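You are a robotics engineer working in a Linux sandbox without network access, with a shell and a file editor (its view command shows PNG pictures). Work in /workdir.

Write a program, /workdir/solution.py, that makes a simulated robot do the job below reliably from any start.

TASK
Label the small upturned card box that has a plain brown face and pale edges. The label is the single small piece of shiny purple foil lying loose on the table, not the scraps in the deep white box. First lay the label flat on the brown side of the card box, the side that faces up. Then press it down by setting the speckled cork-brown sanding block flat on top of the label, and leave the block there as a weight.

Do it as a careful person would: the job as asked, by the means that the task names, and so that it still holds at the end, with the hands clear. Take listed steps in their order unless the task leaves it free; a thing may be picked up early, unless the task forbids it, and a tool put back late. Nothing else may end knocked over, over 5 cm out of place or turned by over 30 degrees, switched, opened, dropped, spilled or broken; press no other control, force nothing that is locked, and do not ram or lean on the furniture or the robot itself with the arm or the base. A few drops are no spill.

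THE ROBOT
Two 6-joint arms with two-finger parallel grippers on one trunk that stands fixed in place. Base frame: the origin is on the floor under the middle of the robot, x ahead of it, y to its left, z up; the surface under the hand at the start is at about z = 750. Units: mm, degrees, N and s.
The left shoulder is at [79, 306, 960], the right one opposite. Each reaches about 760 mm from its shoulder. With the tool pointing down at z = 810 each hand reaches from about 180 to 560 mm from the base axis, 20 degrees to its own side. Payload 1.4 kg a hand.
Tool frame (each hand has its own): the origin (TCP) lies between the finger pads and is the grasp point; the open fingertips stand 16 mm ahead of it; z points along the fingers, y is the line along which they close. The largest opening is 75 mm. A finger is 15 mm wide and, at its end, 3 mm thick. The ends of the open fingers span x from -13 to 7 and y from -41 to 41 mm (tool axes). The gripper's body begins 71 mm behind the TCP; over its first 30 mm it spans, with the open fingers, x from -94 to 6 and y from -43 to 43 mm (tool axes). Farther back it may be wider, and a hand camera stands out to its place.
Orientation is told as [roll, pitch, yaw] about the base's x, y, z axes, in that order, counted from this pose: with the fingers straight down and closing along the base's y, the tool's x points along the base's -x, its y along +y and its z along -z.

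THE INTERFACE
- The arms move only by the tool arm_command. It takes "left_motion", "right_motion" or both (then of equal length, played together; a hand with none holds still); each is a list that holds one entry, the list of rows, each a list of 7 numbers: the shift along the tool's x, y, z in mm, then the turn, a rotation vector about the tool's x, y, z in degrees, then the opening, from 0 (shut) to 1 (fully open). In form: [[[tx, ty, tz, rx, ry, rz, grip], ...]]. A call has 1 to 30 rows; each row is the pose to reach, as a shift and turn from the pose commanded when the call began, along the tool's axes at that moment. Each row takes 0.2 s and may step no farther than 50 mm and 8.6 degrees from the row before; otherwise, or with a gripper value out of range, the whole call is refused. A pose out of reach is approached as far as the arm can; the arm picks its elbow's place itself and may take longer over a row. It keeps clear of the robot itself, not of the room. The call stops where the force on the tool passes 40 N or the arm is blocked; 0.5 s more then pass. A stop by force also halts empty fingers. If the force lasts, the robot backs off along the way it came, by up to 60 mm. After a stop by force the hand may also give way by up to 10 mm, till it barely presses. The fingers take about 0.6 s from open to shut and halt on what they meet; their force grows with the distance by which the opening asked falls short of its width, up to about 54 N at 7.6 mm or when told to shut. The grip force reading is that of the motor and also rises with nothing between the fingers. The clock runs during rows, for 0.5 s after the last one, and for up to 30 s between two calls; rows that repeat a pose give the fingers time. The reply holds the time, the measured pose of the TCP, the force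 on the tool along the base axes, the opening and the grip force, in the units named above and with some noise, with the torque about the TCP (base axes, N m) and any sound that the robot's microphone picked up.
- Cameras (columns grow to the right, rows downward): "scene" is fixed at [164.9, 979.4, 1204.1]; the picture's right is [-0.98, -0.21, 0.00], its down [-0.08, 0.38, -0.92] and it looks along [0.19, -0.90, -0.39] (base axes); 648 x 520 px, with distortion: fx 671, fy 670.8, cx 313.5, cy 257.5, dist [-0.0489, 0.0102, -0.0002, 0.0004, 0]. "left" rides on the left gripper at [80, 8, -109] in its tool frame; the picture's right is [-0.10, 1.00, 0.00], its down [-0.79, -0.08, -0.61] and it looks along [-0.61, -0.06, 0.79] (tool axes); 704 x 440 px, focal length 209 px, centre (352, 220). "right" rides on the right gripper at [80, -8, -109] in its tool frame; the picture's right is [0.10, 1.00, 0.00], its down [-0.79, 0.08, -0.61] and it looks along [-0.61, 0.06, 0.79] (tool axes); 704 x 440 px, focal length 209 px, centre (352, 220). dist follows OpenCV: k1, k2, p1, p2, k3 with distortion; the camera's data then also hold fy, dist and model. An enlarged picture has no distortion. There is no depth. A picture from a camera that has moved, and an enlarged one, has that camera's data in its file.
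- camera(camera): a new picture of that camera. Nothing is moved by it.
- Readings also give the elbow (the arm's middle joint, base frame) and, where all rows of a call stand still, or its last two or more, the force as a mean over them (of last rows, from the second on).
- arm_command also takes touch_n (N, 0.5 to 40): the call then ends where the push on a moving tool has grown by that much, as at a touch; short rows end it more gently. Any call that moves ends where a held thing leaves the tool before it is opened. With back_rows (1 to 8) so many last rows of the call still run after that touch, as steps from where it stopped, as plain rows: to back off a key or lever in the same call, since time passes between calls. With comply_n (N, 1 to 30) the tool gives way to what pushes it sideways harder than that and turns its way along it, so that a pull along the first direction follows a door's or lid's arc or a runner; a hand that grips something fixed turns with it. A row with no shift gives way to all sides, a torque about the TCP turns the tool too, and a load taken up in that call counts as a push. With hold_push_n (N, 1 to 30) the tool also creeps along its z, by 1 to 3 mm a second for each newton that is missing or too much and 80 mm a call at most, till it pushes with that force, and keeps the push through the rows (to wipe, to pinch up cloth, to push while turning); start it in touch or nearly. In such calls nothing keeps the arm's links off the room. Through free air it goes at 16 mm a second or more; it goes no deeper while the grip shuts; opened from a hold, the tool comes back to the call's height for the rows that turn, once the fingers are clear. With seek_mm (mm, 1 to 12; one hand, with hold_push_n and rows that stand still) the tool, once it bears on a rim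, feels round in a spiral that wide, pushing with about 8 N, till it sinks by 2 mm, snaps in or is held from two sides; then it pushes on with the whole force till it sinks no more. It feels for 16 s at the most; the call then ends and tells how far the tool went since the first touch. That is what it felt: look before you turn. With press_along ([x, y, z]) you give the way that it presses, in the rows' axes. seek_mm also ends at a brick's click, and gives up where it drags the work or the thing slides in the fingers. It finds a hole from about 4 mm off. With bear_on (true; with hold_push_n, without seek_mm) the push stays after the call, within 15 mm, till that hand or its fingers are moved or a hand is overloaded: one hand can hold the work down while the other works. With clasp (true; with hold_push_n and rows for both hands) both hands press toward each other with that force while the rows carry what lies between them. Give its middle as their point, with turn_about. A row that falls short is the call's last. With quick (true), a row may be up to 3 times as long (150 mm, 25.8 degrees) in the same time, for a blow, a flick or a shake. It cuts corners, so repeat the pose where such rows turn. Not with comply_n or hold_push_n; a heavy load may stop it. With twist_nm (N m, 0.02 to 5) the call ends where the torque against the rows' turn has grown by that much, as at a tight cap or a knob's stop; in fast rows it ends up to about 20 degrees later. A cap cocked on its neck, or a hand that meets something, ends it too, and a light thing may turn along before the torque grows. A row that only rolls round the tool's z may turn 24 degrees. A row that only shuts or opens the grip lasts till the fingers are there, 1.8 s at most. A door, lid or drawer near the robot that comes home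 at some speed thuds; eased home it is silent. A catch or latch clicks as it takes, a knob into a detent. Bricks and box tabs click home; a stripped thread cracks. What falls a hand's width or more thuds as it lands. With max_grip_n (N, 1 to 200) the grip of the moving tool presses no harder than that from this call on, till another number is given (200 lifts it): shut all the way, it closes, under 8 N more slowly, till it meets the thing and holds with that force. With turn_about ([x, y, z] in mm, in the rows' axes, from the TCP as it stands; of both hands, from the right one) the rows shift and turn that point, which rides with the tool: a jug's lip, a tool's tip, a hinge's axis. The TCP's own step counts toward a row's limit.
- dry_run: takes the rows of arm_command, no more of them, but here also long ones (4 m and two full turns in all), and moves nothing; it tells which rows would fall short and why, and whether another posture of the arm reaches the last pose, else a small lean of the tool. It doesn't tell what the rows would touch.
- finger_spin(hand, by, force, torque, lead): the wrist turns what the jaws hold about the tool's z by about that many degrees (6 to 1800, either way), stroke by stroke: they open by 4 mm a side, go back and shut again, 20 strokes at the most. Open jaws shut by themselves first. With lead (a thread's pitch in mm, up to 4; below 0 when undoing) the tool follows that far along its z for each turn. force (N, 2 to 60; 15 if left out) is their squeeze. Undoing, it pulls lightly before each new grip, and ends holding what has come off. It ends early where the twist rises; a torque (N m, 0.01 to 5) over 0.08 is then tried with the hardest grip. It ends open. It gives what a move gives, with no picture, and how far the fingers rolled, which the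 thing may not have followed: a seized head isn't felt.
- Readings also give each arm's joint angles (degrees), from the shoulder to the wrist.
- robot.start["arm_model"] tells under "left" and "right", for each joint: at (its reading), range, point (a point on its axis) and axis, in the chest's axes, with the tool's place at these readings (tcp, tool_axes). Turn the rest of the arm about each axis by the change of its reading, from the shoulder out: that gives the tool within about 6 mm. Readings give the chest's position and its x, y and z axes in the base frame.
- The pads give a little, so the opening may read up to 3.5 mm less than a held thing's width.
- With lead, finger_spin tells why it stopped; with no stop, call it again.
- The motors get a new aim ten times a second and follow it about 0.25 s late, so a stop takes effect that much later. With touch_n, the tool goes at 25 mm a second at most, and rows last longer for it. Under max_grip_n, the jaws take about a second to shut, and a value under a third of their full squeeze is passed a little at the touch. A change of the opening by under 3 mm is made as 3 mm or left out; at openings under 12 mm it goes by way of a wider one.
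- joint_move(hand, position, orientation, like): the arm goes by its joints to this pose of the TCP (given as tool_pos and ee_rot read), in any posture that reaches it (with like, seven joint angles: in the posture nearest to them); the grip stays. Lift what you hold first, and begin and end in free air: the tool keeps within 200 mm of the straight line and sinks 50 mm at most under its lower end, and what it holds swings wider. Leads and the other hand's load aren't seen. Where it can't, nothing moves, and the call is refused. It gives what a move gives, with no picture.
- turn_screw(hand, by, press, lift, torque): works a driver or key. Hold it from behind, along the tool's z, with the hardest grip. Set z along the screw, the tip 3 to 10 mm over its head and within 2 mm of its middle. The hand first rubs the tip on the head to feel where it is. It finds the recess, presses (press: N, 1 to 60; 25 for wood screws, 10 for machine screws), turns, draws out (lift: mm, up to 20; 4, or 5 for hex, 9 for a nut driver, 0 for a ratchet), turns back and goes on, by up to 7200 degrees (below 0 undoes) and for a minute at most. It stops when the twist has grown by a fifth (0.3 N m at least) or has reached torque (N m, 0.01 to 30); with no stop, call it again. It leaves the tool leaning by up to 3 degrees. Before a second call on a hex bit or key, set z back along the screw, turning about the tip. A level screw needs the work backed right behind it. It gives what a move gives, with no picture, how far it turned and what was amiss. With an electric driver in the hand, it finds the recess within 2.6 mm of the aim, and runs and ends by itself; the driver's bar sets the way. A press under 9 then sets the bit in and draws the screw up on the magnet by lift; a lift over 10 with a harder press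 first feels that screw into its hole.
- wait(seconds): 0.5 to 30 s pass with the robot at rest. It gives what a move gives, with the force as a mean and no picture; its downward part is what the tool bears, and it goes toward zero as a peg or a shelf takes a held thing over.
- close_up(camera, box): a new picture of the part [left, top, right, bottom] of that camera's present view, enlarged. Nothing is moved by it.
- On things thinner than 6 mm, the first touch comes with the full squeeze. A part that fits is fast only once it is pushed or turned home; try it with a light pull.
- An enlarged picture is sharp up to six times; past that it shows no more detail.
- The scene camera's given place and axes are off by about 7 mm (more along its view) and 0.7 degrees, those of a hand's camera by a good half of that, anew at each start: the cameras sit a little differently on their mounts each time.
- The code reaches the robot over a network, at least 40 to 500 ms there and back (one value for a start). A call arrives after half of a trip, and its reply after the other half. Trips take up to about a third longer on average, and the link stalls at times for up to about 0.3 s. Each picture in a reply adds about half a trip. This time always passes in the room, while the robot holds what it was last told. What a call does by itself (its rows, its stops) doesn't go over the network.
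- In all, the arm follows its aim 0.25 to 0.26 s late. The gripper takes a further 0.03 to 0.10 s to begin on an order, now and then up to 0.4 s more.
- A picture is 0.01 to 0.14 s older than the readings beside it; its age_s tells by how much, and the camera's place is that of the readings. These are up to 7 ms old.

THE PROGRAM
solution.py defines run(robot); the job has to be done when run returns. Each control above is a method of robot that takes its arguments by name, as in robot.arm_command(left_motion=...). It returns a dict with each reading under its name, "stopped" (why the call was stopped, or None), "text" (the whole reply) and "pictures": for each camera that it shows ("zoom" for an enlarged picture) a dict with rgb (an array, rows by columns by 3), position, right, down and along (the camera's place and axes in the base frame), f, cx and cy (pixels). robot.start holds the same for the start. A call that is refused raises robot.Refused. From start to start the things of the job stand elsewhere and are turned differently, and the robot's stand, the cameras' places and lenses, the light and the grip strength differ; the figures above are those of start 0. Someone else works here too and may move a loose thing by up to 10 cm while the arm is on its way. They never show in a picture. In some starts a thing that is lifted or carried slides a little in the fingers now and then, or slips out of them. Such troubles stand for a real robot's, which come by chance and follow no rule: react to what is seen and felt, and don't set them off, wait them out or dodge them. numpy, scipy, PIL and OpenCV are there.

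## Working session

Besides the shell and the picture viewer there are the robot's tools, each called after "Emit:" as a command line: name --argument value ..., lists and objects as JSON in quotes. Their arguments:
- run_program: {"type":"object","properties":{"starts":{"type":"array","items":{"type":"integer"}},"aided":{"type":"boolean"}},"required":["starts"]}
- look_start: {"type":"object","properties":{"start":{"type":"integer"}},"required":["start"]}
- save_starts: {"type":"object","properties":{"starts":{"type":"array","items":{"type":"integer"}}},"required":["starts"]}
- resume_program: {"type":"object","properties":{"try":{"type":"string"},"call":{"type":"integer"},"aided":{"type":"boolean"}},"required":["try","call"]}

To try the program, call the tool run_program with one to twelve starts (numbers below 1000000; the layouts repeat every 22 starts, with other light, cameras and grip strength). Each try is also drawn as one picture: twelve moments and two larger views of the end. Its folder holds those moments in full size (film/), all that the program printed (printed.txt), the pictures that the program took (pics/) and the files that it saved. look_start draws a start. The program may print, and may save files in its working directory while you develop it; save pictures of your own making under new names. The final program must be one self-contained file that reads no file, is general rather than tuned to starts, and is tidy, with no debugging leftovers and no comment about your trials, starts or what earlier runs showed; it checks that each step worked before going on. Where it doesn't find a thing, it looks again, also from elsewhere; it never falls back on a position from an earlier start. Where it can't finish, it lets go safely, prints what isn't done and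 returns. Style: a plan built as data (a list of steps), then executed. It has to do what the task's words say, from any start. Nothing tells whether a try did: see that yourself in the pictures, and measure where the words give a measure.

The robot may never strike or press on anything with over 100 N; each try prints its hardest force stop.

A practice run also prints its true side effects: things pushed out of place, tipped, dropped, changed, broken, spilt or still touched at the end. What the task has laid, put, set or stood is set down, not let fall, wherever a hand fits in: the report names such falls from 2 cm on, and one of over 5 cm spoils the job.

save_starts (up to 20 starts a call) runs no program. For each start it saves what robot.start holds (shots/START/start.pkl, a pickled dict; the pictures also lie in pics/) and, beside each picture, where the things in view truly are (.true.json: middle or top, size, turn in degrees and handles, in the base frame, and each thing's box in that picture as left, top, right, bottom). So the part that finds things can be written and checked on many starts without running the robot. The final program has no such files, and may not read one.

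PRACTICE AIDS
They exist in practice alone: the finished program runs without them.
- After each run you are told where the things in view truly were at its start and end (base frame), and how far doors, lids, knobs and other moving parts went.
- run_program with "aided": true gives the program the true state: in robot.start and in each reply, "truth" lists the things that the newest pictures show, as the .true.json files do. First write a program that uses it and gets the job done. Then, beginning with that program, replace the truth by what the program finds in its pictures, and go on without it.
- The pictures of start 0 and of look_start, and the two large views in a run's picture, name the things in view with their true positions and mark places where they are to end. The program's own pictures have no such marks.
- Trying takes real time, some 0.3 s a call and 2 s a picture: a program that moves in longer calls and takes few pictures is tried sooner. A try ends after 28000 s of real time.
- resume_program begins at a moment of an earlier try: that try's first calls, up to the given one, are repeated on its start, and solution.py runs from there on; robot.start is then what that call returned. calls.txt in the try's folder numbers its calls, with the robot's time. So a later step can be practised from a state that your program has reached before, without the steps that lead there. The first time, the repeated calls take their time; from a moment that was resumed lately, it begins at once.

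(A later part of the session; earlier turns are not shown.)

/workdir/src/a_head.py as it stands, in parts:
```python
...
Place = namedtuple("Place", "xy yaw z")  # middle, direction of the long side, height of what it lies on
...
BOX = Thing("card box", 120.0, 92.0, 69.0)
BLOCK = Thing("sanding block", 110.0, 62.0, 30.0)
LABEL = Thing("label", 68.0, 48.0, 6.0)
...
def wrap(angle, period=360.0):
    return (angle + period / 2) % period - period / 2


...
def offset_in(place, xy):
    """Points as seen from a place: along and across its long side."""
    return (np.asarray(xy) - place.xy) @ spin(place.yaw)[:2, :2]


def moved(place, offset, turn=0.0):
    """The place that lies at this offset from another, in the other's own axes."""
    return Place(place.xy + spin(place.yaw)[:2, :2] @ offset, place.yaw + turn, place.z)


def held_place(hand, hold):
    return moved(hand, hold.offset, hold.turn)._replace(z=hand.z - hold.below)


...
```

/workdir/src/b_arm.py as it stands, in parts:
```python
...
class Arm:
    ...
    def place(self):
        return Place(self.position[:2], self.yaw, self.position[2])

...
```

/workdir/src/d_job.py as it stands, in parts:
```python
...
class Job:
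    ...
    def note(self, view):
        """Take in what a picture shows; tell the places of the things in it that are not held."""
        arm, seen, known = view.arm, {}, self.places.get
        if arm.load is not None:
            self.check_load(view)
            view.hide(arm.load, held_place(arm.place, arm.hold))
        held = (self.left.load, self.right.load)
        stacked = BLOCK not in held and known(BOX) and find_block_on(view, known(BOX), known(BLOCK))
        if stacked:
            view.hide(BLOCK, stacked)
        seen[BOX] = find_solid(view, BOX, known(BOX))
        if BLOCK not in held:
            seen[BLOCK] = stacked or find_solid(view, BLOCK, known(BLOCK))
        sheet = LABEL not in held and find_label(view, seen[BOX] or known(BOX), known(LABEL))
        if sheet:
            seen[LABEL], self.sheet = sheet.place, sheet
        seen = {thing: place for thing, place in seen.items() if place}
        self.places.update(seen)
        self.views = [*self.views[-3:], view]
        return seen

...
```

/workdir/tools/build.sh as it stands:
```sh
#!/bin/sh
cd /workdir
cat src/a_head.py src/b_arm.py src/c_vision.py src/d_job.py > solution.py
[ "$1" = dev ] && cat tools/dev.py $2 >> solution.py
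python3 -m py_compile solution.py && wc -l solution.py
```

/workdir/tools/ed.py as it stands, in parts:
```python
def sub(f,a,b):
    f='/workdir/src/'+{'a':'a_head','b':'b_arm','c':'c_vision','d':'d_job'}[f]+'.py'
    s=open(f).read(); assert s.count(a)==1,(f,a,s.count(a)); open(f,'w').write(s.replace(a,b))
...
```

```bash
cd /workdir; cat tools/dev.py; cat tools/sum.sh; ls runs | tail -20; cut -c1-220 runs/024_start23/dev.txt | head -150
```

```text
# ================= DEV WRAPPER =================
import pickle, time, traceback
np.set_printoptions(precision=1, suppress=True, linewidth=220, sign=' ')
_L = open('dev.txt', 'w'); _LOG = []; _VIEWS = []; _S = dict(truth={}, t=0, n=0)
def _p(*a):
    print('%3d %5.1f' % (_S['n'], _S['t']), *a, file=_L, flush=True)
def _lyaw(t):
    c = np.array(t['own_corners']); return bearing((c[2] - c[1] + c[3] - c[0])[:2])
def _truth(o):
    for t in o.get('truth') or []:
        if t['name'] == 'offcut of foil' and t['centre'][2] > 900 and t['centre'][0] > 380 and t['centre'][1] < -100: continue
        for k, th in (('offcut of foil', LABEL), ('upturned card box', BOX), ('sanding block', BLOCK)):
            if t['name'] == k: _S['truth'][th] = t
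def _tr(th):
    t = _S['truth'].get(th)
    if not t: return ''
    if th is LABEL:
        c = t.get('own_corners') or t.get('corners') or []
        c = np.array(c); y = bearing((c[2] - c[1] + c[3] - c[0])[:2])
        return 'foil%s L%.0f/%.0f W%.0f/%.0f y%.0f z%s o%.2f' % ([int(q) for q in t['centre']], distance(c[0,:2],c[3,:2]), distance(c[1,:2],c[2,:2]), distance(c[0,:2],c[1,:2]), distance(c[2,:2],c[3,:2]), y, [int(q) for q in c[:,2] - c[:,2].min()], t.get('lies_open'))
    return '%s%s y%s ft%s' % (th.name[:4], t['centre'], t.get('yaw'), t.get('foot_top_z'))
class _Robot:
    def __init__(s, r): s.r = r; s.start = r.start; s.Refused = r.Refused; _truth(r.start); _LOG.append(dict(r.start))
    def __getattr__(s, n):
        def f(**k):
            o = getattr(s.r, n)(**k); _S['n'] += 1; _S['t'] = o.get('t', _S['t']); _truth(o); _S['last'] = o
            _LOG.append({**o, 'call': (n, k)}); return o
        return f
def _wrap(cls, name, after):
    f = getattr(cls, name) if not isinstance(cls, dict) else cls[name]
    def g(*a, **k):
        r = f(*a, **k); after(r, *a, **k); return r
    if isinstance(cls, dict): cls[name] = g
    else: setattr(cls, name, g)
def _F(a): return np.array(_S['last'][a.side + '_ft_force'])
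_wrap(Arm, 'move', lambda r, a, p, yaw=None, pace=36, **o: _p(a.side[0], 'move' + (' TOUCH %s ' % r + str(_S['last']['stopped'])[:150] + _tr(LABEL) if o else ''), np.array(p, float), 'y%.0f p%.0f v%d' % (a.yaw, a.pitch, pace), 'err', a.position - p, 'dy%.1f' % (0 if yaw is None else wrap(a.yaw - yaw)), 'F', _F(a), 'w%.1f' % a.width, _tr(a.load) if a.load else ''))
_wrap(Arm, 'grip', lambda r, a, *o: _p(a.side[0], 'grip', o[-1], 'w', a.width, 'F', _F(a)[2], a.position, _tr(LABEL), _tr(BLOCK)))
_wrap(Calibration, 'learn_height', lambda r, c, a, b: _p('   learn_height', c.bias))
_wrap(Arm, '_play', lambda r, a, aims, o: len(aims) == 1 and _p('    step z%.1f' % a.position[2], 'F', _F(a), _tr(BLOCK), _tr(LABEL)[:20]))
_wrap(Job, 'withdraw', lambda r, j, a, t: _p('####   withdrawn', _tr(t)))
def _note(r, job, view):
    a = view.arm; c = a.calibration; s = ''
    for th, pl in r.items():
        t = _S['truth'].get(th)
        s += ' %s' % th.name[:4] + (str(np.r_[pl.xy - t['centre'][:2], wrap(pl.yaw - (_lyaw(t) if th is LABEL else t['yaw']) - (90 if th is BOX else 0), 180)]) if t else '@' + str(np.r_[pl.xy, pl.yaw])) + ('^' if pl.z > 760 else '')
    _p(a.side[0], 'LOOK', s, 'len%.0f o%.2f' % (job.sheet.length, job.sheet.openness) if LABEL in r else '', '| b', c.bias, 'sd', np.sqrt(np.diag(c.spread)), 'tw%.1f' % c.twist, 'm', c.mount - c.nominal_mount, len(c.mount_shifts), ('hold %s %.1f' % (np.array(a.hold.offset), a.hold.below)) if a.hold else '')
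_wrap(Job, 'note', _note)
_vi = View.__init__
def _vinit(v, arm, pic):
    import copy
    c = arm.calibration
    _VIEWS.append(dict(n=_S['n'], side=arm.side, pic=pic, joints=arm.joints.copy(), width=arm.width, pitch=arm.pitch, load=arm.load and arm.load.name, hold=arm.hold and tuple(arm.hold), white=arm.white,
                       cal={k: copy.deepcopy(x) for k, x in c.__dict__.items() if k != 'sightings'}, truth={k.name: x for k, x in _S['truth'].items()},
                       places={k.name: tuple(x) for k, x in _S['job'].places.items()} if 'job' in _S else {}))
    _vi(v, arm, pic)
View.__init__ = _vinit
_ji = Job.__init__
def _jinit(j, r):
    _ji(j, r); _S['job'] = j
Job.__init__ = _jinit
def _step(s):
    def act(job, *a):
        _p('=====', s.name)
        try:
            s.action(job, *a)
            if s.name[:3] in ('pic', 'lay', 'set', 'smo'): _p('####', s.name[:4], _tr(LABEL), _tr(BLOCK) if s.name[:3] == 'set' else '')
        except Exception as e:
            _p('####!!!!!', s.name, repr(e), _tr(LABEL)); raise
    return s._replace(action=act)
PLAN[:] = [_step(s) for s in PLAN]
_run = run
def run(robot):
    try: _run(_Robot(robot))
    except Exception: traceback.print_exc(); _p(traceback.format_exc())
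    finally:
        _p('#### END', 't%.0f' % _S['t'], _tr(LABEL), _tr(BOX), _tr(BLOCK))
        pickle.dump(dict(start={k: v for k, v in _LOG[0].items()}, views=_VIEWS, log=[{k: v for k, v in o.items() if k != 'pictures'} for o in _LOG]), open('dev.pkl', 'wb'))
for d in "$@"; do echo "--- $d"; grep -E "####|Trace|Error" $d/dev.txt | sed -E 's/^ *[0-9]+ +[0-9.]+ #+//' ; done
018_start18
019_start0
019_start13
019_start18
020_start13
021_start22
021_start26
021_start34
021_start36
022_start26
022_start34
022_start36
023_start22
023_start26
023_start36
024_start23
024_start24
024_start27
024_start28
024_start29
  0   0.0 r LOOK  card[ 9.6 -0.  -2.4] sand[-0.8 -4.  -1.6] labe[ 1.3 -1.7 -2.7] len67 o0.99 | b [-1.1 -2.2  3.2] sd [ 0.4  0.5  1.6] tw0.0 m [-6.7 -1.4  3.4] 1 
  0   0.0 l LOOK  card[ 1.2  2.1 -0.9] sand[  3.1 -11.1  -0.2] labe[-0.2 -2.8 -0.6] len71 o0.99 | b [-1.8  0.6  1.3] sd [ 0.6  0.6  1.2] tw0.0 m [ 0.  0.  0.] 0 
  0   0.0 ===== find the card box
  1   2.2 r move [ 361.7 -154.5  975. ] y0 p0 v36 err [-0.2 -1.6 -1.5] dy0.2 F [-2.9 -1.4 -1.8] w75.0 
  2   5.1 r move [ 260. -330.  975.] y-0 p0 v36 err [-1.3 -1.   0.4] dy-0.0 F [ 2.7 -0.9  1.7] w75.0 
  3   7.7 l move [ 359.7  157.4  889. ] y-25 p0 v36 err [-1.1 -0.  -1.1] dy0.1 F [ 0.2  0.3  1.2] w75.0 
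  4   7.7 l LOOK  card[ 0.8 -6.7 -0.9] sand[  2.5 -20.9  -0.5] labe[-1.1 -9.2 -0.6] len72 o0.99 | b [-1.8  0.4 -0.2] sd [ 0.4  0.5  1.2] tw0.0 m [-0.6 -6.3 -0.2] 1 
  4   7.7 ===== pick up the label
  5  11.5 l move [339.4 -64.3 864. ] y-53 p0 v36 err [ 0.9  1.   0.9] dy-0.1 F [-4.2  5.3 -1.8] w75.0 
  6  11.5 l LOOK  sand[ -3.3 -21.   -1.1] labe[ -3.5 -12.7  -1.4] len71 o1.01 | b [-1.9  0.5 -0.5] sd [ 0.5  0.5  1.5] tw-0.9 m [-0.6 -6.3 -0.2] 1 
  7  14.1 l move [321.5 -57.7 864. ] y-64 p0 v36 err [-0.5  0.1 -1.2] dy0.1 F [ 4.2 -6.6 -0.2] w75.0 
  8  16.6 l move [321.5 -57.7 771. ] y-64 p0 v22 err [-0.5 -0.9  0.3] dy-0.0 F [-0.4  0.8  1.5] w75.0 
  9  16.6 l LOOK  sand[ -5.6 -17.   -1.6] labe[ -4.9 -11.7   0.4] len69 o1.03 | b [-1.9  0.5 -0.9] sd [ 0.6  0.6  1.6] tw-0.9 m [-0.7 -6.3 -0.2] 2 
 10  19.1 l grip 28.0 w 28.3 F 0.3 [319.4 -56.4 767.5] foil[325, -45, 754] L66/68 W48/48 y27 z[7, 0, 2, 6] o1.00 sand[395.0, -168.0, 765.0] y115.0 ft[750.0, 780.0]
 11  21.6 l move [320.1 -56.7 746. ] y-63 p0 v5 err [-0.2  1.8  7.9] dy-0.0 F [ 3.  -3.8  6.8] w28.3 
 11  21.6    learn_height [-1.9  0.3 -3.8]
 12  25.1 l grip 0.0 w 0.0 F 5.4 [319.  -55.3 751. ] foil[335, -38, 753] L65/65 W48/48 y27 z[0, 9, 7, 13] o1.00 sand[395.0, -168.0, 765.0] y115.0 ft[750.0, 780.0]
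 12  25.1 ####!!!!! pick up the label Setback('the fingertips slid over the label') foil[335, -38, 753] L65/65 W48/48 y27 z[0, 9, 7, 13] o1.00
 13  27.8 l move [319.  -55.3 864. ] y-62 p0 v22 err [-0.6  1.7 -1.7] dy0.0 F [ 0.3  0.4 -2.2] w0.0 
 14  29.6 l grip 75.0 w 75.0 F -1.1 [318.9 -54.1 866.3] foil[334, -38, 753] L65/67 W48/48 y28 z[0, 7, 6, 11] o1.00 sand[395.0, -168.0, 765.0] y115.0 ft[750.0, 780.0]
 14  29.6 ===== pick up the label
 15  31.1 l move [335.5 -66.9 864. ] y-54 p0 v36 err [ 0.8 -0.   1.2] dy-0.1 F [-6.3  8.4 -2.2] w75.0 
 16  31.1 l LOOK  sand[ -2.  -18.   -0.8] labe[ -0.1 -12.1   1.2] len68 o0.98 | b [-1.9  0.1 -3.6] sd [ 0.6  0.5  1.4] tw-0.9 m [-0.7 -6.3 -0.2] 2 
 17  33.4 l move [333.9 -50.1 864. ] y-61 p0 v36 err [ 0.5  1.9 -1.5] dy0.1 F [ 2.1 -4.2  0.6] w75.0 
 18  35.9 l move [333.9 -50.1 771. ] y-61 p0 v22 err [-1.6 -1.6  0.9] dy-0.0 F [ 0.  -0.2  3.2] w75.0 
 19  35.9 l LOOK  sand[ -5.1 -16.2  -1. ] labe[ -3.6 -10.9   1.2] len69 o1.04 | b [-1.9  0.1 -3.3] sd [ 0.7  0.6  1.6] tw-0.9 m [-0.7 -6.3 -0.2] 3 
 20  38.6 l grip 34.0 w 34.0 F 1.3 [331.9 -50.6 770.2] foil[334, -38, 753] L65/67 W48/48 y28 z[0, 7, 6, 11] o1.00 sand[395.0, -168.0, 765.0] y115.0 ft[750.0, 780.0]
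 21  41.3 l move [330.4 -48.9 746. ] y-61 p0 v5 err [-0.  -0.7  5.8] dy-0.0 F [ 1.6 -2.6  4. ] w34.0 
 21  41.3    learn_height [-1.9  0.  -4.1]
 22  45.0 l grip 0.0 w 1.4 F 3.8 [329.8 -49.  750.8] foil[338, -35, 755] L51/47 W48/38 y29 z[0, 4, 13, 8] o0.75 sand[395.0, -168.0, 765.0] y115.0 ft[750.0, 780.0]
 23  47.3 l move [329.8 -49.  770.8] y-61 p0 v5 err [-0.6  0.7 -1.7] dy0.0 F [ 0.6  0.  -1.7] w1.4 foil[338, -35, 771] L52/49 W48/38 y29 z[0, 6, 10, 8] o0.75
 24  49.8 l move [329.2 -48.3 864. ] y-62 p0 v22 err [-1.4  1.1 -0.9] dy0.0 F [ 0.8  0.7 -1.5] w1.4 foil[337, -36, 865] L51/48 W48/38 y28 z[0, 6, 11, 8] o0.78
 25  49.8 l LOOK   | b [-1.9  0.  -4.1] sd [ 0.7  0.6  1. ] tw-0.9 m [-0.7 -6.3 -0.2] 3 hold [-2.5  8.6] 0.8
 25  49.8 #### pick foil[337, -36, 865] L51/48 W48/38 y28 z[0, 6, 11, 8] o0.78 
 25  49.8 ===== lay the label on the box
 26  54.9 l move [ 361.6  156.3  889. ] y-7 p0 v22 err [ 0.6  0.5 -0.8] dy-0.4 F [ 2.7 -2.3  0.9] w1.4 foil[363, 167, 893] L52/49 W47/39 y84 z[0, 11, 14, 12] o0.73
 27  54.9 l LOOK  card[ 1.9 -5.3 -1.3] sand[ -2.  -19.5  -1. ]  | b [-2.2  0.7 -0.8] sd [ 0.5  0.5  1.3] tw-1.3 m [-0.7 -6.3 -0.2] 3 hold [-2.9  8. ] 0.8
 28  58.4 l move [ 339.7  152.4  841.8] y-8 p0 v10 err [ 0.5  0.7  0.8] dy-0.5 F [ 3.9 -0.6 -0.2] w1.4 foil[342, 165, 844] L52/50 W47/39 y85 z[0, 11, 15, 12] o0.74
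 29  58.4 l LOOK  card[ 0.3 -7.1 -1.9] sand[ -4.6 -21.4  -1.6]  | b [-2.   0.9 -1.1] sd [ 0.4  0.4  1.2] tw-1.3 m [-0.7 -6.3 -0.2] 3 hold [-3.   8.4] 0.8
 30  62.1 l move [ 339.8  152.   814.8] y-8 p0 v5 err [-0.5  0.4  4.3] dy-0.3 F [ 0.4  0.6  5.5] w1.4 foil[341, 165, 824] L50/47 W48/39 y85 z[0, 3, 12, 9] o0.75
 31  63.8 l move [ 339.8  152.   812.3] y-7 p0 v5 err [-0.1  1.3  6.3] dy0.1 F [-0.7 -0.6  8.2] w1.4 foil[341, 165, 824] L50/47 W47/39 y85 z[0, 3, 13, 9] o0.76
 32  66.2 l grip 12.0 w 11.8 F 0.5 [ 339.3  153.6  819.9] foil[340, 163, 824] L52/50 W49/39 y82 z[0, 3, 12, 7] o0.79 sand[395.0, -168.0, 765.0] y115.0 ft[750.0, 780.0]
 33  67.8 l move [ 339.8  152.   814.8] y-7 p0 v5 err [-1.   0.4  4.1] dy-0.1 F [ 2.3 -0.4  7.3] w11.7 
 34  69.5 l move [ 339.8  152.   812.3] y-7 p0 v5 err [-1.   0.2  6.3] dy-0.1 F [ 1.  -0.1  9.8] w11.7 
 35  72.0 l grip 36.0 w 36.1 F 0.8 [ 339.1  152.8  819.9] foil[340, 156, 823] L58/57 W48/40 y79 z[0, 4, 8, 6] o0.85 sand[395.0, -168.0, 765.0] y115.0 ft[750.0, 780.0]
 36  74.1 l move [ 339.1  152.8  833.9] y-7 p0 v5 err [-1.1 -0.3 -0.4] dy0.0 F [-0.1 -0.7 -1.5] w36.1 
 37  75.8 l move [ 338.   152.4  864. ] y-7 p0 v22 err [ 0.3 -0.1  0.3] dy0.0 F [ 0.8  0.3 -2.7] w36.1 
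 38  77.4 l grip 75.0 w 75.0 F -1.7 [ 338.6  152.3  864.8] foil[340, 156, 823] L57/55 W49/39 y81 z[0, 2, 10, 5] o0.85 sand[395.0, -168.0, 765.0] y115.0 ft[750.0, 780.0]
 38  77.4 ####   withdrawn foil[340, 156, 823] L57/55 W49/39 y81 z[0, 2, 10, 5] o0.85
 39  78.9 l move [ 362.7  157.6  895. ] y-7 p0 v36 err [-1.5  1.5 -0.3] dy-0.2 F [-4.1  1.2 -2. ] w75.0 
 40  78.9 l LOOK  card[ 1.4 -4.5 -1.9] sand[ -3.6 -17.6  -1.2] labe[ 2.3 -3.  -4.8]^ len57 o0.79 | b [-2.   0.7  0.3] sd [ 0.4  0.4  1.2] tw-1.3 m [-0.7 -6.3 -0.3] 4 
 40  78.9 #### lay  foil[340, 156, 823] L57/55 W49/39 y81 z[0, 2, 10, 5] o0.85 
 40  78.9 ===== smooth the label out
 41  82.2 l move [ 364.5  141.5  895. ] y-27 p0 v36 err [-1.1  0.2 -0.9] dy0.1 F [-2.4  2.7 -0.7] w75.0 
 42  82.2 l LOOK  card[ 0.8 -6.6 -2.2] sand[ -5.6 -22.3  -1.6] labe[ 1.9 -4.9 -5.5]^ len57 o0.78 | b [-1.9  0.5 -0.1] sd [ 0.4  0.4  1.2] tw-1.3 m [-0.6 -6.3 -0.2] 5 
 43  84.7 l move [ 341.9  151.1  864. ] y-15 p0 v36 err [-0.   0.1  0. ] dy-0.2 F [ 3.5 -2.5 -0.6] w75.0 
 44  86.1 l move [ 341.9  151.1  840. ] y-15 p0 v22 err [-1.5  0.4 -1.4] dy0.3 F [ 0.9 -0.8  1.4] w75.0 
 45  86.1 l LOOK  card[ 0.3 -5.4 -1.7] sand[ -3.  -19.4  -1.3] labe[ 0.7 -3.3 -4.2]^ len56 o0.80 | b [-1.9  0.9 -0.7] sd [ 0.3  0.3  1.2] tw-1.3 m [-0.7 -6.3 -0.3] 6 
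 46  88.8 l grip 14.0 w 14.4 F 0.2 [ 340.1  151.7  837.2] foil[340, 156, 823] L57/55 W49/39 y81 z[0, 2, 10, 5] o0.85 sand[395.0, -168.0, 765.0] y115.0 ft[750.0, 780.0]
 47  91.5 l move [ 353.3  149.7  815. ] y-13 p0 v5 err [-1.6 -1.   4.6] dy0.0 F [-4.   0.9  3.1] w14.5 
 48  93.4 l move [ 353.3  149.7  812.5] y-13 p0 v5 err [-1.4 -0.9  6.6] dy0.0 F [-0.9 -1.1  7.2] w14.5 
 49  95.8 l move [ 348.9  157.5  813. ] y-14 p0 v5 err [ 3.1 -3.   6.7] dy-0.1 F [ 3.4 -2.5  3.1] w14.1 
 50  97.8 l move [ 348.9  157.5  810.5] y-13 p0 v5 err [ 2.4 -4.   8.4] dy0.1 F [-2.   0.8  7.4] w14.1 
 51 100.5 l grip 38.0 w 38.2 F 0.3 [ 351.5  153.4  820.2] foil[347, 152, 824] L62/53 W49/42 y77 z[3, 5, 0, 0] o0.88 sand[395.0, -168.0, 765.0] y115.0 ft[750.0, 780.0]
 52 102.6 l move [ 351.5  153.4  834.2] y-13 p0 v5 err [-0.8 -0.   0.8] dy0.0 F [ 0.2  0.6 -1.8] w38.2 
 53 104.1 l move [ 350.7  153.4  864. ] y-13 p0 v22 err [ 0.2 -0.6  1.6] dy0.0 F [-0.7  1.  -1.9] w38.2 
 54 105.6 l grip 75.0 w 75.0 F -1.1 [ 351.2  152.7  866. ] foil[346, 152, 824] L61/52 W49/40 y79 z[1, 4, 0, 1] o0.83 sand[395.0, -168.0, 765.0] y115.0 ft[750.0, 780.0]
 54 105.6 ####   withdrawn foil[346, 152, 824] L61/52 W49/40 y79 z[1, 4, 0, 1] o0.83
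 55 107.0 l move [ 360.6  154.7  895. ] y-14 p0 v36 err [-0.6 -1.   0.2] dy-0.1 F [-4.5  1.4 -0.1] w75.0 
 56 107.0 l LOOK  card[ 1.3 -4.2 -1.8] sand[ -3.3 -17.3  -1.2] labe[ 1.2 -2.2  2.4]^ len61 o0.83 | b [-2.   0.6 -0.2] sd [ 0.4  0.4  1.2] tw-1.3 m [-0.6 -6.3 -0.2] 7 
 57 109.7 l move [ 369.4  138.2  895. ] y-28 p0 v36 err [ 0.4  0.9  0.1] dy-0.3 F [-0.4  0.4  0.5] w75.0 
 58 109.7 l LOOK  card[ 0.9 -6.4 -2.2] sand[ -5.5 -21.8  -1.7] labe[ 0.7 -4.3  1.7]^ len62 o0.84 | b [-1.9  0.5  0.1] sd [ 0.4  0.4  1.2] tw-1.3 m [-0.6 -6.3 -0.2] 8 
 59 112.5 l move [ 346.7  147.7  864. ] y-10 p0 v36 err [ 0.6  1.3 -0.1] dy-0.3 F [ 6.2 -3.6  0. ] w75.0 
 60 114.0 l move [ 346.7  147.7  840. ] y-10 p0 v22 err [ 0.2 -0.1 -0.4] dy-0.2 F [-0.5 -0.1  1.2] w75.0 
 61 114.0 l LOOK  card[ 0.2 -6.1 -1.9] sand[ -4.3 -19.9  -1.6] labe[ 1.4 -3.8  1.9]^ len61 o0.86 | b [-1.8  0.8 -0.5] sd [ 0.4  0.4  1.2] tw-1.3 m [-0.6 -6.3 -0.2] 9 
 62 116.6 l grip 14.0 w 14.3 F 1.2 [ 346.1  147.2  837.9] foil[346, 152, 824] L61/52 W49/40 y79 z[1, 4, 0, 1] o0.83 sand[395.0, -168.0, 765.0] y115.0 ft[750.0, 780.0]
 63 119.3 l move [ 334.6  150.3  815. ] y-9 p0 v5 err [ 3.5 -0.8  5.3] dy-0.2 F [ 3.7  0.2  0.9] w14.3 
 64 121.8 l move [ 323.4  162.   813. ] y-9 p0 v5 err [ 7.9 -6.3  7.4] dy0.0 F [-2.  -0.8  2. ] w14.3 
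 65 133.3 l grip 38.0 w 38.3 F 3.2 [ 327.6  158.8  820.2] foil[332, 150, 823] L62/52 W49/43 y81 z[12, 16, 13, 0] o0.90 sand[395.0, -168.0, 765.0] y115.0 ft[750.0, 780.0]
 66 135.4 l move [ 327.6  158.8  834.2] y-9 p0 v5 err [ 0.   0.1 -0.6] dy0.0 F [ 0.7  0.9  0.5] w38.3 
 67 137.1 l move [ 327.7  158.9  864. ] y-9 p0 v22 err [-1.4  0.5  0.5] dy0.0 F [ 1.   0.3 -2.6] w38.3 
 68 138.6 l grip 75.0 w 75.0 F -2.1 [ 326.4  159.4  864.6] foil[332, 150, 823] L63/51 W49/42 y83 z[6, 8, 6, 0] o0.89 sand[395.0, -168.0, 765.0] y115.0 ft[750.0, 780.0]
 68 138.6 ####   withdrawn foil[332, 150, 823] L63/51 W49/42 y83 z[6, 8, 6, 0] o0.89
 69 140.2 l move [ 360.9  155.9  895. ] y-9 p0 v36 err [-0.8  1.7  0.9] dy0.0 F [-4.1  1.7 -2.1] w75.0 
 70 140.2 l LOOK  card[ 1.5 -4.3 -1.9] sand[ -3.4 -17.4  -1.2] labe[ 0.8 -1.5  1. ]^ len63 o0.88 | b [-1.9  0.7  0.2] sd [ 0.4  0.4  1.2] tw-1.3 m [-0.6 -6.3 -0.2] 10 
 71 143.0 l move [ 354.7  136.4  895. ] y-29 p0 v36 err [-0.4  1.6  0.3] dy0.0 F [-3.9  2.6 -1.2] w75.0 
 72 143.0 l LOOK  card[ 0.7 -7.1 -2.2] sand[ -5.5 -22.4  -1.4] labe[ 0.1 -4.1 -0.1]^ len63 o0.89 | b [-1.9  0.5 -0.2] sd [ 0.4  0.4  1.2] tw-1.3 m [-0.6 -6.3 -0.2] 11 
 73 146.1 l move [ 332.1  145.9  864. ] y-7 p0 v36 err [ 1.   0.4 -0.8] dy0.1 F [ 4.8 -3.   0.4] w75.0 
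 74 147.7 l move [ 332.1  145.9  840. ] y-7 p0 v22 err [-0.6 -0.2 -1.6] dy-0.1 F [ 0.   1.5  1.9] w75.0 
 75 147.7 l LOOK  card[-0.  -6.8 -1.8] sand[ -4.5 -20.9  -1.4] labe[ 1.1 -3.7  0.7]^ len63 o0.95 | b [-1.9  1.  -0.5] sd [ 0.4  0.3  1.2] tw-1.3 m [-0.6 -6.3 -0.2] 12 
 76 150.1 l grip 14.0 w 14.4 F 0.4 [ 330.6  145.9  836.7] foil[332, 150, 823] L63/51 W49/42 y83 z[6, 8, 6, 0] o0.89 sand[395.0, -168.0, 765.0] y115.0 ft[750.0, 780.0]
 77 152.6 l move [ 333.1  146.3  815. ] y-6 p0 v5 err [-0.9  1.6  4.5] dy-0.1 F [-0.3  0.2  4.2] w14.5 
 78 154.3 l move [ 333.1  146.3  812.5] y-6 p0 v5 err [-1.5  0.2  6.9] dy-0.1 F [-1.4  1.   8.3] w14.4 
 79 156.4 l move [ 336.   159.2  813. ] y-6 p0 v5 err [-1.7 -7.2  6.3] dy0.1 F [ 2.3 -3.9  6.8] w14.1 
 80 158.3 l move [ 336.   159.2  810.5] y-6 p0 v5 err [-1.7 -6.9  8.4] dy-0.0 F [ 0.  -2.1 10.6] w14.1 
 81 160.5 l move [ 334.3  152.2  832.9] y-7 p0 v5 err [ 0.2  1.1  0.1] dy0.0 F [ 0.9  0.6 -2.1] w14.3 
 82 162.2 l move [ 334.5  153.4  864. ] y-7 p0 v22 err [-0.2  0.4  0.8] dy0.0 F [ 0.5  0.3 -1.7] w14.3 
 83 163.9 l grip 75.0 w 74.8 F -1.3 [ 334.6  153.5  865.5] foil[332, 159, 824] L62/51 W48/43 y80 z[3, 12, 5, 0] o0.89 sand[395.0, -168.0, 765.0] y115.0 ft[750.0, 780.0]
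 83 163.9 ####   withdrawn foil[332, 159, 824] L62/51 W48/43 y80 z[3, 12, 5, 0] o0.89
 84 165.3 l move [ 360.8  156.4  895. ] y-7 p0 v36 err [ 0.4  1.   0. ] dy-0.2 F [-4.4  1.3 -1.2] w74.8 
 85 165.3 l LOOK  card[ 1.4 -4.1 -1.9] sand[ -3.5 -17.3  -1.1] labe[ 1.2 -1.7  1.9]^ len62 o0.86 | b [-2.   0.8  0.1] sd [ 0.4  0.4  1.2] tw-1.3 m [-0.6 -6.3 -0.2] 13 
 85 165.3 #### smoo foil[332, 159, 824] L62/51 W48/43 y80 z[3, 12, 5, 0] o0.89 
 85 165.3 ===== bring the block within reach
 86 168.5 l move [ 361.3  157.3  975. ] y-7 p0 v36 err [ 0.9  1.3 -1.7] dy0.1 F [-1.7  1.  -0.5] w74.8 
 87 171.4 l move [ 260.  340.  975.] y-0 p0 v36 err [-1.6 -0.9  1.4] dy-0.2 F [ 3.9  0.6  2.9] w74.8 
 88 174.7 r move [ 415.1 -177.1  864. ] y19 p0 v36 err [-1.3  0.7 -0.6] dy0.2 F [-4.7 -1.6 -0.5] w75.0 
 89 174.7 r LOOK  card[31.3 -3.9 -6.4] sand[-2.5 -2.7 -4.6]  | b [-2.4 -1.3  4.4] sd [ 0.3  0.4  1.4] tw-2.9 m [-6.7 -1.4  3.4] 1 
 90 180.8 r move [ 391.1 -166.9  864. ] y-70 p0 v36 err [-0.6 -0.1 -0.2] dy-0.2 F [ 1.6  1.2 -0.7] w75.0 
 91 182.9 r move [ 391.1 -166.9  794. ] y-69 p0 v22 err [-0.8 -0.7 -1.7] dy0.2 F [ 0.  -0.2  1.8] w75.0 
 92 182.9 r LOOK  sand[-0.5 -5.4 -4.8]  | b [-2.4 -1.4  5.8] sd [ 0.4  0.5  0.9] tw-2.9 m [-6.6 -1.3  3.3] 2 
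 93 187.1 r move [ 393.2 -169.6  760. ] y-70 p0 v5 err [-1.  -0.8 -1.2] dy0.0 F [-0.5  0.8  1.6] w75.0 
 94 189.5 r grip 50.0 w 61.2 F 0.7 [ 391.  -170.6  757.5] foil[332, 159, 824] L62/51 W48/43 y80 z[3, 12, 5, 0] o0.89 sand[392.0, -170.0, 765.0] y115.0 ft[750.0, 780.0]
 95 191.8 r move [ 391.  -170.6  777.5] y-70 p0 v5 err [-1.6  0.5 -1.1] dy0.0 F [-1.   0.3 -1.8] w61.2 sand[390.0, -170.0, 784.0] y115.0 ft[769.0, 799.0]
 96 194.1 r move [ 389.4 -170.1  864. ] y-70 p0 v22 err [-0.2  0.2 -0.8] dy0.0 F [-0.3 -0.4 -2.6] w61.2 sand[390.0, -170.0, 870.0] y115.0 ft[855.0, 886.0]
 97 194.1 r LOOK   | b [-2.4 -1.4  5.8] sd [ 0.4  0.5  0.9] tw-2.9 m [-6.6 -1.3  3.3] 2 hold [ 3.  0.] 7.5
 98 194.1 r LOOK   | b [-2.4 -1.4  5.8] sd [ 0.4  0.5  0.9] tw-2.9 m [-6.6 -1.3  3.3] 2 hold [ 3.  0.] 7.5
 99 200.9 r move [332.  -39.8 864. ] y-4 p0 v22 err [-1.8 -1.6 -1.3] dy0.1 F [-3.3 -2.9 -1. ] w61.2 sand[333.0, -37.0, 868.0] y-179.0 ft[851.0, 884.0]
100 204.6 r move [332.  -39.8 779.5] y-4 p0 v10 err [-0.6 -0.4 -1.6] dy-0.4 F [ 1.3  1.7  1.2] w61.2 sand[333.0, -35.0, 783.0] y-179.0 ft[767.0, 799.0]
101 204.6 r LOOK  card[23.6  5.  -4.3]  | b [-2.3 -1.6  6. ] sd [ 0.3  0.2  1.4] tw-2.9 m [-6.6 -1.3  3.3] 2 hold [ 2.5  0. ] 7.5
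102 207.0 r move [332.5 -39.8 769.5] y-4 p0 v5 err [-1.8 -1.1 -2.9] dy0.1 F [ 0.4  0.5  0.1] w61.2 sand[333.0, -36.0, 771.0] y-179.0 ft[755.0, 787.0]
103 208.1     step z766.1 F [-1.5 -0.5  1.3] sand[333.0, -35.0, 771.0] y-179.0 ft[755.0, 787.0] foil[332, 159, 824] 
104 209.2     step z765.0 F [ 0.2  0.4  1.1] sand[334.0, -35.0, 770.0] y-179.0 ft[754.0, 786.0] foil[332, 159, 824] 
105 210.2     step z764.2 F [-0.1  0.2  1.3] sand[334.0, -35.0, 769.0] y-179.0 ft[753.0, 785.0] foil[332, 159, 824] 
106 211.4     step z761.7 F [-1.2  0.3  1.4] sand[334.0, -36.0, 767.0] y-179.0 ft[751.0, 783.0] foil[332, 159, 824] 
107 212.5     step z760.9 F [-0.5 -0.2  1.8] sand[334.0, -36.0, 766.0] y-179.0 ft[750.0, 782.0] foil[332, 159, 824] 
108 213.7     step z760.8 F [-1.1  0.4  2.5] sand[334.0, -36.0, 766.0] y-179.0 ft[750.0, 782.0] foil[332, 159, 824] 
109 215.2 r grip 75.0 w 75.0 F 1.4 [332.7 -40.5 760.4] foil[332, 159, 824] L62/51 W48/43 y80 z[3, 12, 5, 0] o0.89 sand[333.0, -36.0, 765.0] y-179.0 ft[750.0, 780.0]
110 218.8 r move [332.7 -40.5 798.4] y-4 p0 v5 err [-0.2 -0.3 -0.3] dy0.0 F [ 1.8  2.1 -2. ] w75.0 
111 220.9 r move [332.5 -40.8 864. ] y-4 p0 v22 err [ 0.1 -1.2 -0.8] dy0.0 F [-2.8 -2.4 -2.1] w75.0 
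112 222.2 r grip 75.0 w 75.0 F -1.9 [332.3 -41.5 863.4] foil[332, 159, 824] L62/51 W48/43 y80 z[3, 12, 5, 0] o0.89 sand[333.0, -36.0, 765.0] y-179.0 ft[750.0, 780.0]
112 222.2 ####   withdrawn sand[333.0, -36.0, 765.0] y-179.0 ft[750.0, 780.0]
113 225.6 r move [353.2 -22.8 864. ] y43 p0 v36 err [-0.9 -0.9 -0.5] dy-0.2 F [-2.8 -2.7 -0.4] w75.0 
114 225.6 r LOOK  sand[-2.6 -5.2 -4.6]  | b [-2.2 -1.7  4.8] sd [ 0.4  0.3  1.2] tw-2.9 m [-6.6 -1.3  3.3] 2 
114 225.6 ===== smooth the label out
115 229.4 r move [ 354.9 -113.3  975. ] y43 p0 v36 err [ 0.2 -1.1 -0.6] dy-0.0 F [-0.4  0.4 -2.5] w75.0 
116 232.7 r move [ 260. -330.  975.] y0 p0 v36 err [-1.3  0.1  0.9] dy0.1 F [ 0.8  1.2  0.4] w75.0 
117 235.8 l move [ 355.3  145.7  895. ] y-28 p0 v36 err [ 1.8 -0.6  0.2] dy-0.1 F [-1.3  1.8  0.9] w74.8 
118 235.8 l LOOK  card[ 0.8 -6.6 -2.2] sand[-4.7 -8.6 -2.2] labe[ 1.7 -4.9 -0.9]^ len63 o0.88 | b [-1.9  0.7 -0.5] sd [ 0.4  0.5  1.2] tw-1.3 m [-0.6 -6.3 -0.2] 14 
119 238.8 l move [ 333.7  154.1  864. ] y-11 p0 v36 err [ 0.9  0.1  0.5] dy0.1 F [ 3.7 -2.4  0.4] w74.8 
120 240.3 l move [ 333.7  154.1  840. ] y-11 p0 v22 err [-1.6 -0.4 -2.3] dy0.0 F [ 0.1  0.2  1. ] w74.8 
121 240.3 l LOOK  card[-0.4 -6.2 -2. ] sand[-4.6 -9.  -1.8] labe[ 1.1 -4.4  1.5]^ len62 o0.94 | b [-2.   1.  -0.2] sd [ 0.4  0.4  1.1] tw-1.3 m [-0.6 -6.3 -0.2] 15 
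122 242.9 l grip 14.0 w 14.1 F 0.8 [ 330.6  154.6  836.8] foil[332, 159, 824] L62/51 W48/43 y80 z[3, 12, 5, 0] o0.89 sand[333.0, -36.0, 765.0] y-179.0 ft[750.0, 780.0]
123 245.5 l move [ 333.1  154.6  815. ] y-9 p0 v5 err [-0.2  0.7  5. ] dy-0.2 F [-1.6  0.6  6.1] w14.1 
124 247.2 l move [ 335.6  159.8  813. ] y-9 p0 v5 err [-2.6 -3.7  6.3] dy-0.2 F [-2.1 -0.3  8.3] w14.1 
125 249.0 l move [ 335.6  159.8  810.5] y-9 p0 v5 err [-2.4 -3.6  8.7] dy-0.2 F [ 1.2 -2.3 10.4] w14.1 
126 251.2 l move [ 333.2  156.2  833.2] y-9 p0 v5 err [ 0.1 -0.  -0.5] dy0.0 F [ 0.4 -0.2 -2. ] w14.1 
127 252.9 l move [ 333.3  156.2  864. ] y-9 p0 v22 err [-0.4 -0.5  1.7] dy0.0 F [ 0.9  0.8 -0.8] w14.1 
128 254.6 l grip 75.0 w 74.6 F -1.0 [ 334.2  154.8  868.1] foil[331, 160, 823] L62/52 W48/43 y81 z[3, 12, 5, 0] o0.93 sand[333.0, -36.0, 765.0] y-179.0 ft[750.0, 780.0]
128 254.6 ####   withdrawn foil[331, 160, 823] L62/52 W48/43 y81 z[3, 12, 5, 0] o0.93
129 256.1 l move [ 360.3  156.   895. ] y-9 p0 v36 err [-0.   1.5 -0.1] dy0.1 F [-5.1  1.1 -1.3] w74.6 
```

```bash
cd /workdir; cut -c1-200 runs/024_start23/dev.txt | tail -n +151 | grep -v " step z" | cut -c1-190; cat runs/024_start23/printed.txt | head -30
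```

```text
130 256.1 l LOOK  card[ 0.9 -4.4 -1.9] sand[-3.8 -6.5 -1.6] labe[ 0.7 -2.3  1.6]^ len62 o0.87 | b [-2.   1.   0.1] sd [ 0.5  0.4  1.2] tw-1.3 m [-0.6 -6.3 -0.2] 16 
130 256.1 #### smoo foil[331, 160, 823] L62/52 W48/43 y81 z[3, 12, 5, 0] o0.93 
130 256.1 ===== pick up the block
131 260.5 l move [344.6 -62.1 864. ] y-52 p0 v36 err [-0.9  1.1 -0.1] dy-0.2 F [-4.6  5.7 -1.3] w74.6 
132 260.5 l LOOK  sand[ -3.1 -11.4  -1.5]  | b [-1.9  1.   0.6] sd [ 0.5  0.5  1.2] tw-1.2 m [-0.6 -6.3 -0.2] 16 
133 264.9 l move [325.9 -47.3 864. ] y-1 p0 v36 err [-0.1  0.7 -1.8] dy-0.1 F [ 3.  -2.8 -0.2] w74.6 
134 267.0 l move [325.9 -47.3 794. ] y-0 p0 v22 err [-0.1  1.   1.4] dy0.1 F [-1.3  0.3  1.5] w74.6 
135 267.0 l LOOK  sand[  1.  -10.5  -1.2]  | b [-1.8  1.   1.4] sd [ 0.6  0.6  0.9] tw-1.2 m [-0.6 -6.3 -0.2] 17 
136 269.7 l move [330.  -46.5 794. ] y-0 p0 v22 err [-2.1  2.3 -3. ] dy-0.0 F [-5.1  3.3  1.1] w74.6 
137 271.2 l move [330.  -46.5 794. ] y-0 p0 v10 err [ 3.7 -2.5  1.4] dy0.1 F [ 0.   0.1 -2.5] w74.6 
138 272.7 l move [330.  -46.5 794. ] y-0 p0 v10 err [-2.4  1.1 -0.3] dy-0.1 F [ 4.4 -4.9 -1.2] w74.6 
139 272.7 l LOOK  sand[  0.3 -11.6  -1.4]  | b [-1.8  1.   1.3] sd [ 0.6  0.6  0.9] tw-1.2 m [-0.6 -6.3 -0.3] 18 
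140 277.1 l move [329.3 -47.6 760. ] y-1 p0 v5 err [-1.2  0.9  0.1] dy-0.1 F [-1.1  1.8  1.9] w74.6 
141 279.1 l grip 50.0 w 61.4 F 2.2 [328.  -46.8 759.9] foil[331, 160, 823] L62/52 W48/43 y81 z[3, 12, 5, 0] o0.93 sand[333.0, -36.0, 765.0] y-179.0 ft[750.0, 780.0]
142 281.4 l move [328.  -46.8 779.9] y-1 p0 v5 err [-0.4  1.5 -2.2] dy0.0 F [ 0.3 -0.4 -3.6] w61.0 sand[333.0, -35.0, 767.0] y-179.0 ft[752.0, 782.0]
143 284.0 ####!!!!! pick up the block Setback('the left arm was stopped: stopped in row 7 (left hand): the held thing left the tool; the commanded pose is now the measured one') foil[331, 16
145 286.1 l grip 75.0 w 74.6 F -0.9 [327.7 -43.4 861.6] foil[331, 160, 823] L62/52 W48/43 y81 z[3, 12, 5, 0] o0.93 sand[334.0, -23.0, 765.0] y-159.0 ft[750.0, 780.0]
145 286.1 ===== pick up the block
146 290.0 l move [347.3 -63.1 864. ] y-52 p0 v36 err [ 0.1 -0.   1.3] dy-0.1 F [-2.9  4.2 -0.8] w74.6 
147 290.0 l LOOK  sand[ -2.8 -11.9  -1.8]  | b [-1.8  1.   1.5] sd [ 0.7  0.6  1.1] tw-1.2 m [-0.6 -6.3 -0.3] 18 
148 295.4 l move [327.4 -36.3 864. ] y19 p0 v36 err [-1.1  0.7  0. ] dy-0.0 F [-0.9 -0.6  0. ] w74.6 
149 297.5 l move [327.4 -36.3 794. ] y19 p0 v22 err [-0.1 -0.9  1.3] dy0.1 F [ 0.  -0.9  1.8] w74.6 
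150 297.5 l LOOK  card[ 4.  -6.2 -1.6] sand[ 1.3 -9.9 -1.2] labe[ 5.1 -1.  -1.8]^ len60 o0.76 | b [-1.2  1.8  0.7] sd [ 0.3  0.3  1. ] tw-0.9 m [-0.6 -6.3 -0.3] 19 
151 299.9 l move [331.6 -34.3 794. ] y20 p0 v22 err [-1.5  3.  -2.8] dy-0.1 F [-1.6  0.6 -1. ] w74.6 
152 301.5 l move [331.6 -34.3 794. ] y20 p0 v10 err [-1.8 -0.5  0.5] dy0.2 F [ 3.9 -2.8 -1.5] w74.6 
153 301.5 l LOOK  card[ 3.8 -7.7 -1.9] sand[ -0.1 -11.5  -1.4] labe[ 4.6 -2.7 -1.1]^ len59 o0.75 | b [-1.3  2.  -0.4] sd [ 0.3  0.3  0.9] tw-0.9 m [-0.6 -6.3 -0.3] 20 
154 305.8 l move [330.1 -35.8 760. ] y20 p0 v5 err [-0.4  0.2  1.2] dy0.1 F [-0.1  0.6  1.9] w74.6 
155 308.2 l grip 50.0 w 61.0 F 3.5 [329.6 -35.6 760.2] foil[331, 160, 823] L62/52 W48/43 y81 z[3, 12, 5, 0] o0.93 sand[334.0, -23.0, 765.0] y-159.0 ft[750.0, 780.0]
156 310.5 l move [329.6 -35.6 780.2] y19 p0 v5 err [-1.5  1.4 -2.2] dy0.0 F [ 1.   0.  -2.3] w61.0 sand[332.0, -22.0, 782.0] y-159.0 ft[767.0, 798.0]
157 312.9 l move [328.1 -34.2 864. ] y19 p0 v22 err [-0.8  1.3 -0.4] dy0.0 F [ 1.4  0.  -1.9] w61.0 sand[331.0, -22.0, 867.0] y-159.0 ft[852.0, 883.0]
158 312.9 l LOOK  card[ 3.5 -8.  -1.8] labe[ 2.9 -6.4 -1.4]^ len56 o0.73 | b [-1.2  2.  -1.6] sd [ 0.2  0.2  0.9] tw-0.9 m [-0.6 -6.3 -0.3] 20 hold [ 4.5  0. ] 10.2
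158 312.9 #### pick foil[331, 160, 823] L62/52 W48/43 y81 z[3, 12, 5, 0] o0.93 
158 312.9 ===== set the block on the label
160 322.3 l move [ 437.5  109.   895. ] y-100 p0 v22 err [-1.2 -1.1 -2.2] dy0.1 F [ 4.3 -2.6 -0.2] w61.0 sand[434.0, 109.0, 894.0] y80.0 ft[878.0, 909.0]
161 322.3 l LOOK  card[ 1.6 -1.2 -1.3] labe[ 1.9 -1.3 -3.2]^ len63 o0.84 | b [-1.   2.1 -2.8] sd [ 0.3  0.2  0.7] tw-0.6 m [-0.6 -6.3 -0.3] 20 hold [ 3.9  0. ] 10.2
162 325.9 l move [ 333.7  162.5  864. ] y-102 p0 v22 err [-1.3 -1.4  0.2] dy0.0 F [ 4.4 -2.1 -1.3] w61.0 sand[331.0, 165.0, 867.0] y79.0 ft[852.0, 882.0]
163 327.4 l move [ 333.7  162.5  851.2] y-102 p0 v10 err [-0.7 -0.3 -0.8] dy0.2 F [-0.5 -0.1  1.6] w61.0 sand[331.0, 164.0, 854.0] y79.0 ft[838.0, 869.0]
164 327.4 l LOOK   | b [-1.   2.1 -2.8] sd [ 0.3  0.2  0.7] tw-0.6 m [-0.6 -6.3 -0.3] 20 hold [ 1.5  0. ] 10.2
165 330.0 l move [ 333.2  160.1  841.2] y-102 p0 v5 err [-1.   0.6 -2.8] dy-0.1 F [ 0.2  0.7  1.8] w61.0 sand[330.0, 165.0, 842.0] y79.0 ft[826.0, 857.0]
173 339.3 l grip 75.0 w 75.0 F 2.7 [ 331.   160.3  829.8] foil[330, 159, 819] L66/60 W49/49 y81 z[0, 0, 0, 0] o0.98 sand[330.0, 164.0, 834.0] y78.0 ft[819.0, 849.0]
174 342.9 l move [ 331.   160.3  867.8] y-102 p0 v5 err [-1.8  1.1  1.4] dy0.0 F [-0.4 -0.5 -2.7] w75.0 
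175 344.1 l grip 75.0 w 75.0 F -1.7 [ 329.3  161.4  869.3] foil[330, 159, 819] L66/60 W49/49 y81 z[0, 0, 0, 0] o0.98 sand[330.0, 164.0, 834.0] y78.0 ft[819.0, 849.0]
175 344.1 ####   withdrawn sand[330.0, 164.0, 834.0] y78.0 ft[819.0, 849.0]
176 345.8 l move [ 328.4  134.1  919. ] y-101 p0 v36 err [-1.7  1.9  1.1] dy-0.2 F [-3.   2.8  0. ] w75.0 
177 345.8 l LOOK  sand[ 0.9 -2.8 -0.2]^  | b [-1.   2.1 -2.8] sd [ 0.3  0.2  0.7] tw-0.6 m [-0.6 -6.3 -0.3] 20 
177 345.8 #### set  foil[330, 159, 819] L66/60 W49/49 y81 z[0, 0, 0, 0] o0.98 sand[330.0, 164.0, 834.0] y78.0 ft[819.0, 849.0]
177 345.8 ===== take the hands clear
178 348.5 l move [ 325.8  137.3  975. ] y-101 p0 v36 err [-1.5 -1.   3. ] dy0.2 F [ 0.   0.7 -1.7] w75.0 
179 354.4 l move [ 260.  340.  975.] y-0 p0 v36 err [-2.6 -0.9  1.4] dy-0.3 F [ 2.1 -0.1  1.5] w75.0 
179 354.4 #### END t354 foil[330, 159, 819] L66/60 W49/49 y81 z[0, 0, 0, 0] o0.98 card[336.0, 166.0, 784.0] y174.0 ft[750.0, 819.0] sand[330.0, 164.0, 834.0] y78.0 ft[819.0, 849.0]
pick up the label: the fingertips slid over the label
bring the block within reach: the check afterwards failed
pick up the block: the left arm was stopped: stopped in row 7 (left hand): the held thing left the tool; the commanded pose is now the measured one
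recover: the sanding block is not in the hand
Done: the label lies on the box, under the sanding block.
```

```bash
cd /workdir; cat tools/ed.py; PYTHONPATH=tools python3 - <<'E'
from ed import *
sub('a','''def held_place(hand, hold):''','''def carried(place, before, after):
    """Where a thing is once the rectangle on which it lies has gone from one place to another."""
    after = Place(after.xy, before.yaw + wrap(after.yaw - before.yaw, 180), place.z)
    return moved(after, offset_in(before, place.xy), place.yaw - before.yaw)


def held_place(hand, hold):''')
sub('d','''        self.places.update(seen)
''','''        for thing in filter(self.is_on_box, (LABEL, BLOCK)):
            self.places[thing] = carried(known(thing), known(BOX), seen.get(BOX, known(BOX)))
        self.places.update(seen)
''')
E
sh tools/build.sh dev
```

```text
def sub(f,a,b):
    f='/workdir/src/'+{'a':'a_head','b':'b_arm','c':'c_vision','d':'d_job'}[f]+'.py'
    s=open(f).read(); assert s.count(a)==1,(f,a,s.count(a)); open(f,'w').write(s.replace(a,b))
def between(f,a,b,new):
    f='/workdir/src/'+{'a':'a_head','b':'b_arm','c':'c_vision','d':'d_job'}[f]+'.py'
    s=open(f).read(); assert s.count(a)==1,(f,a,s.count(a)); i=s.index(a); j=len(s) if b is None else s.index(b,i+1); open(f,'w').write(s[:i]+new+s[j:])
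1222 solution.py
```

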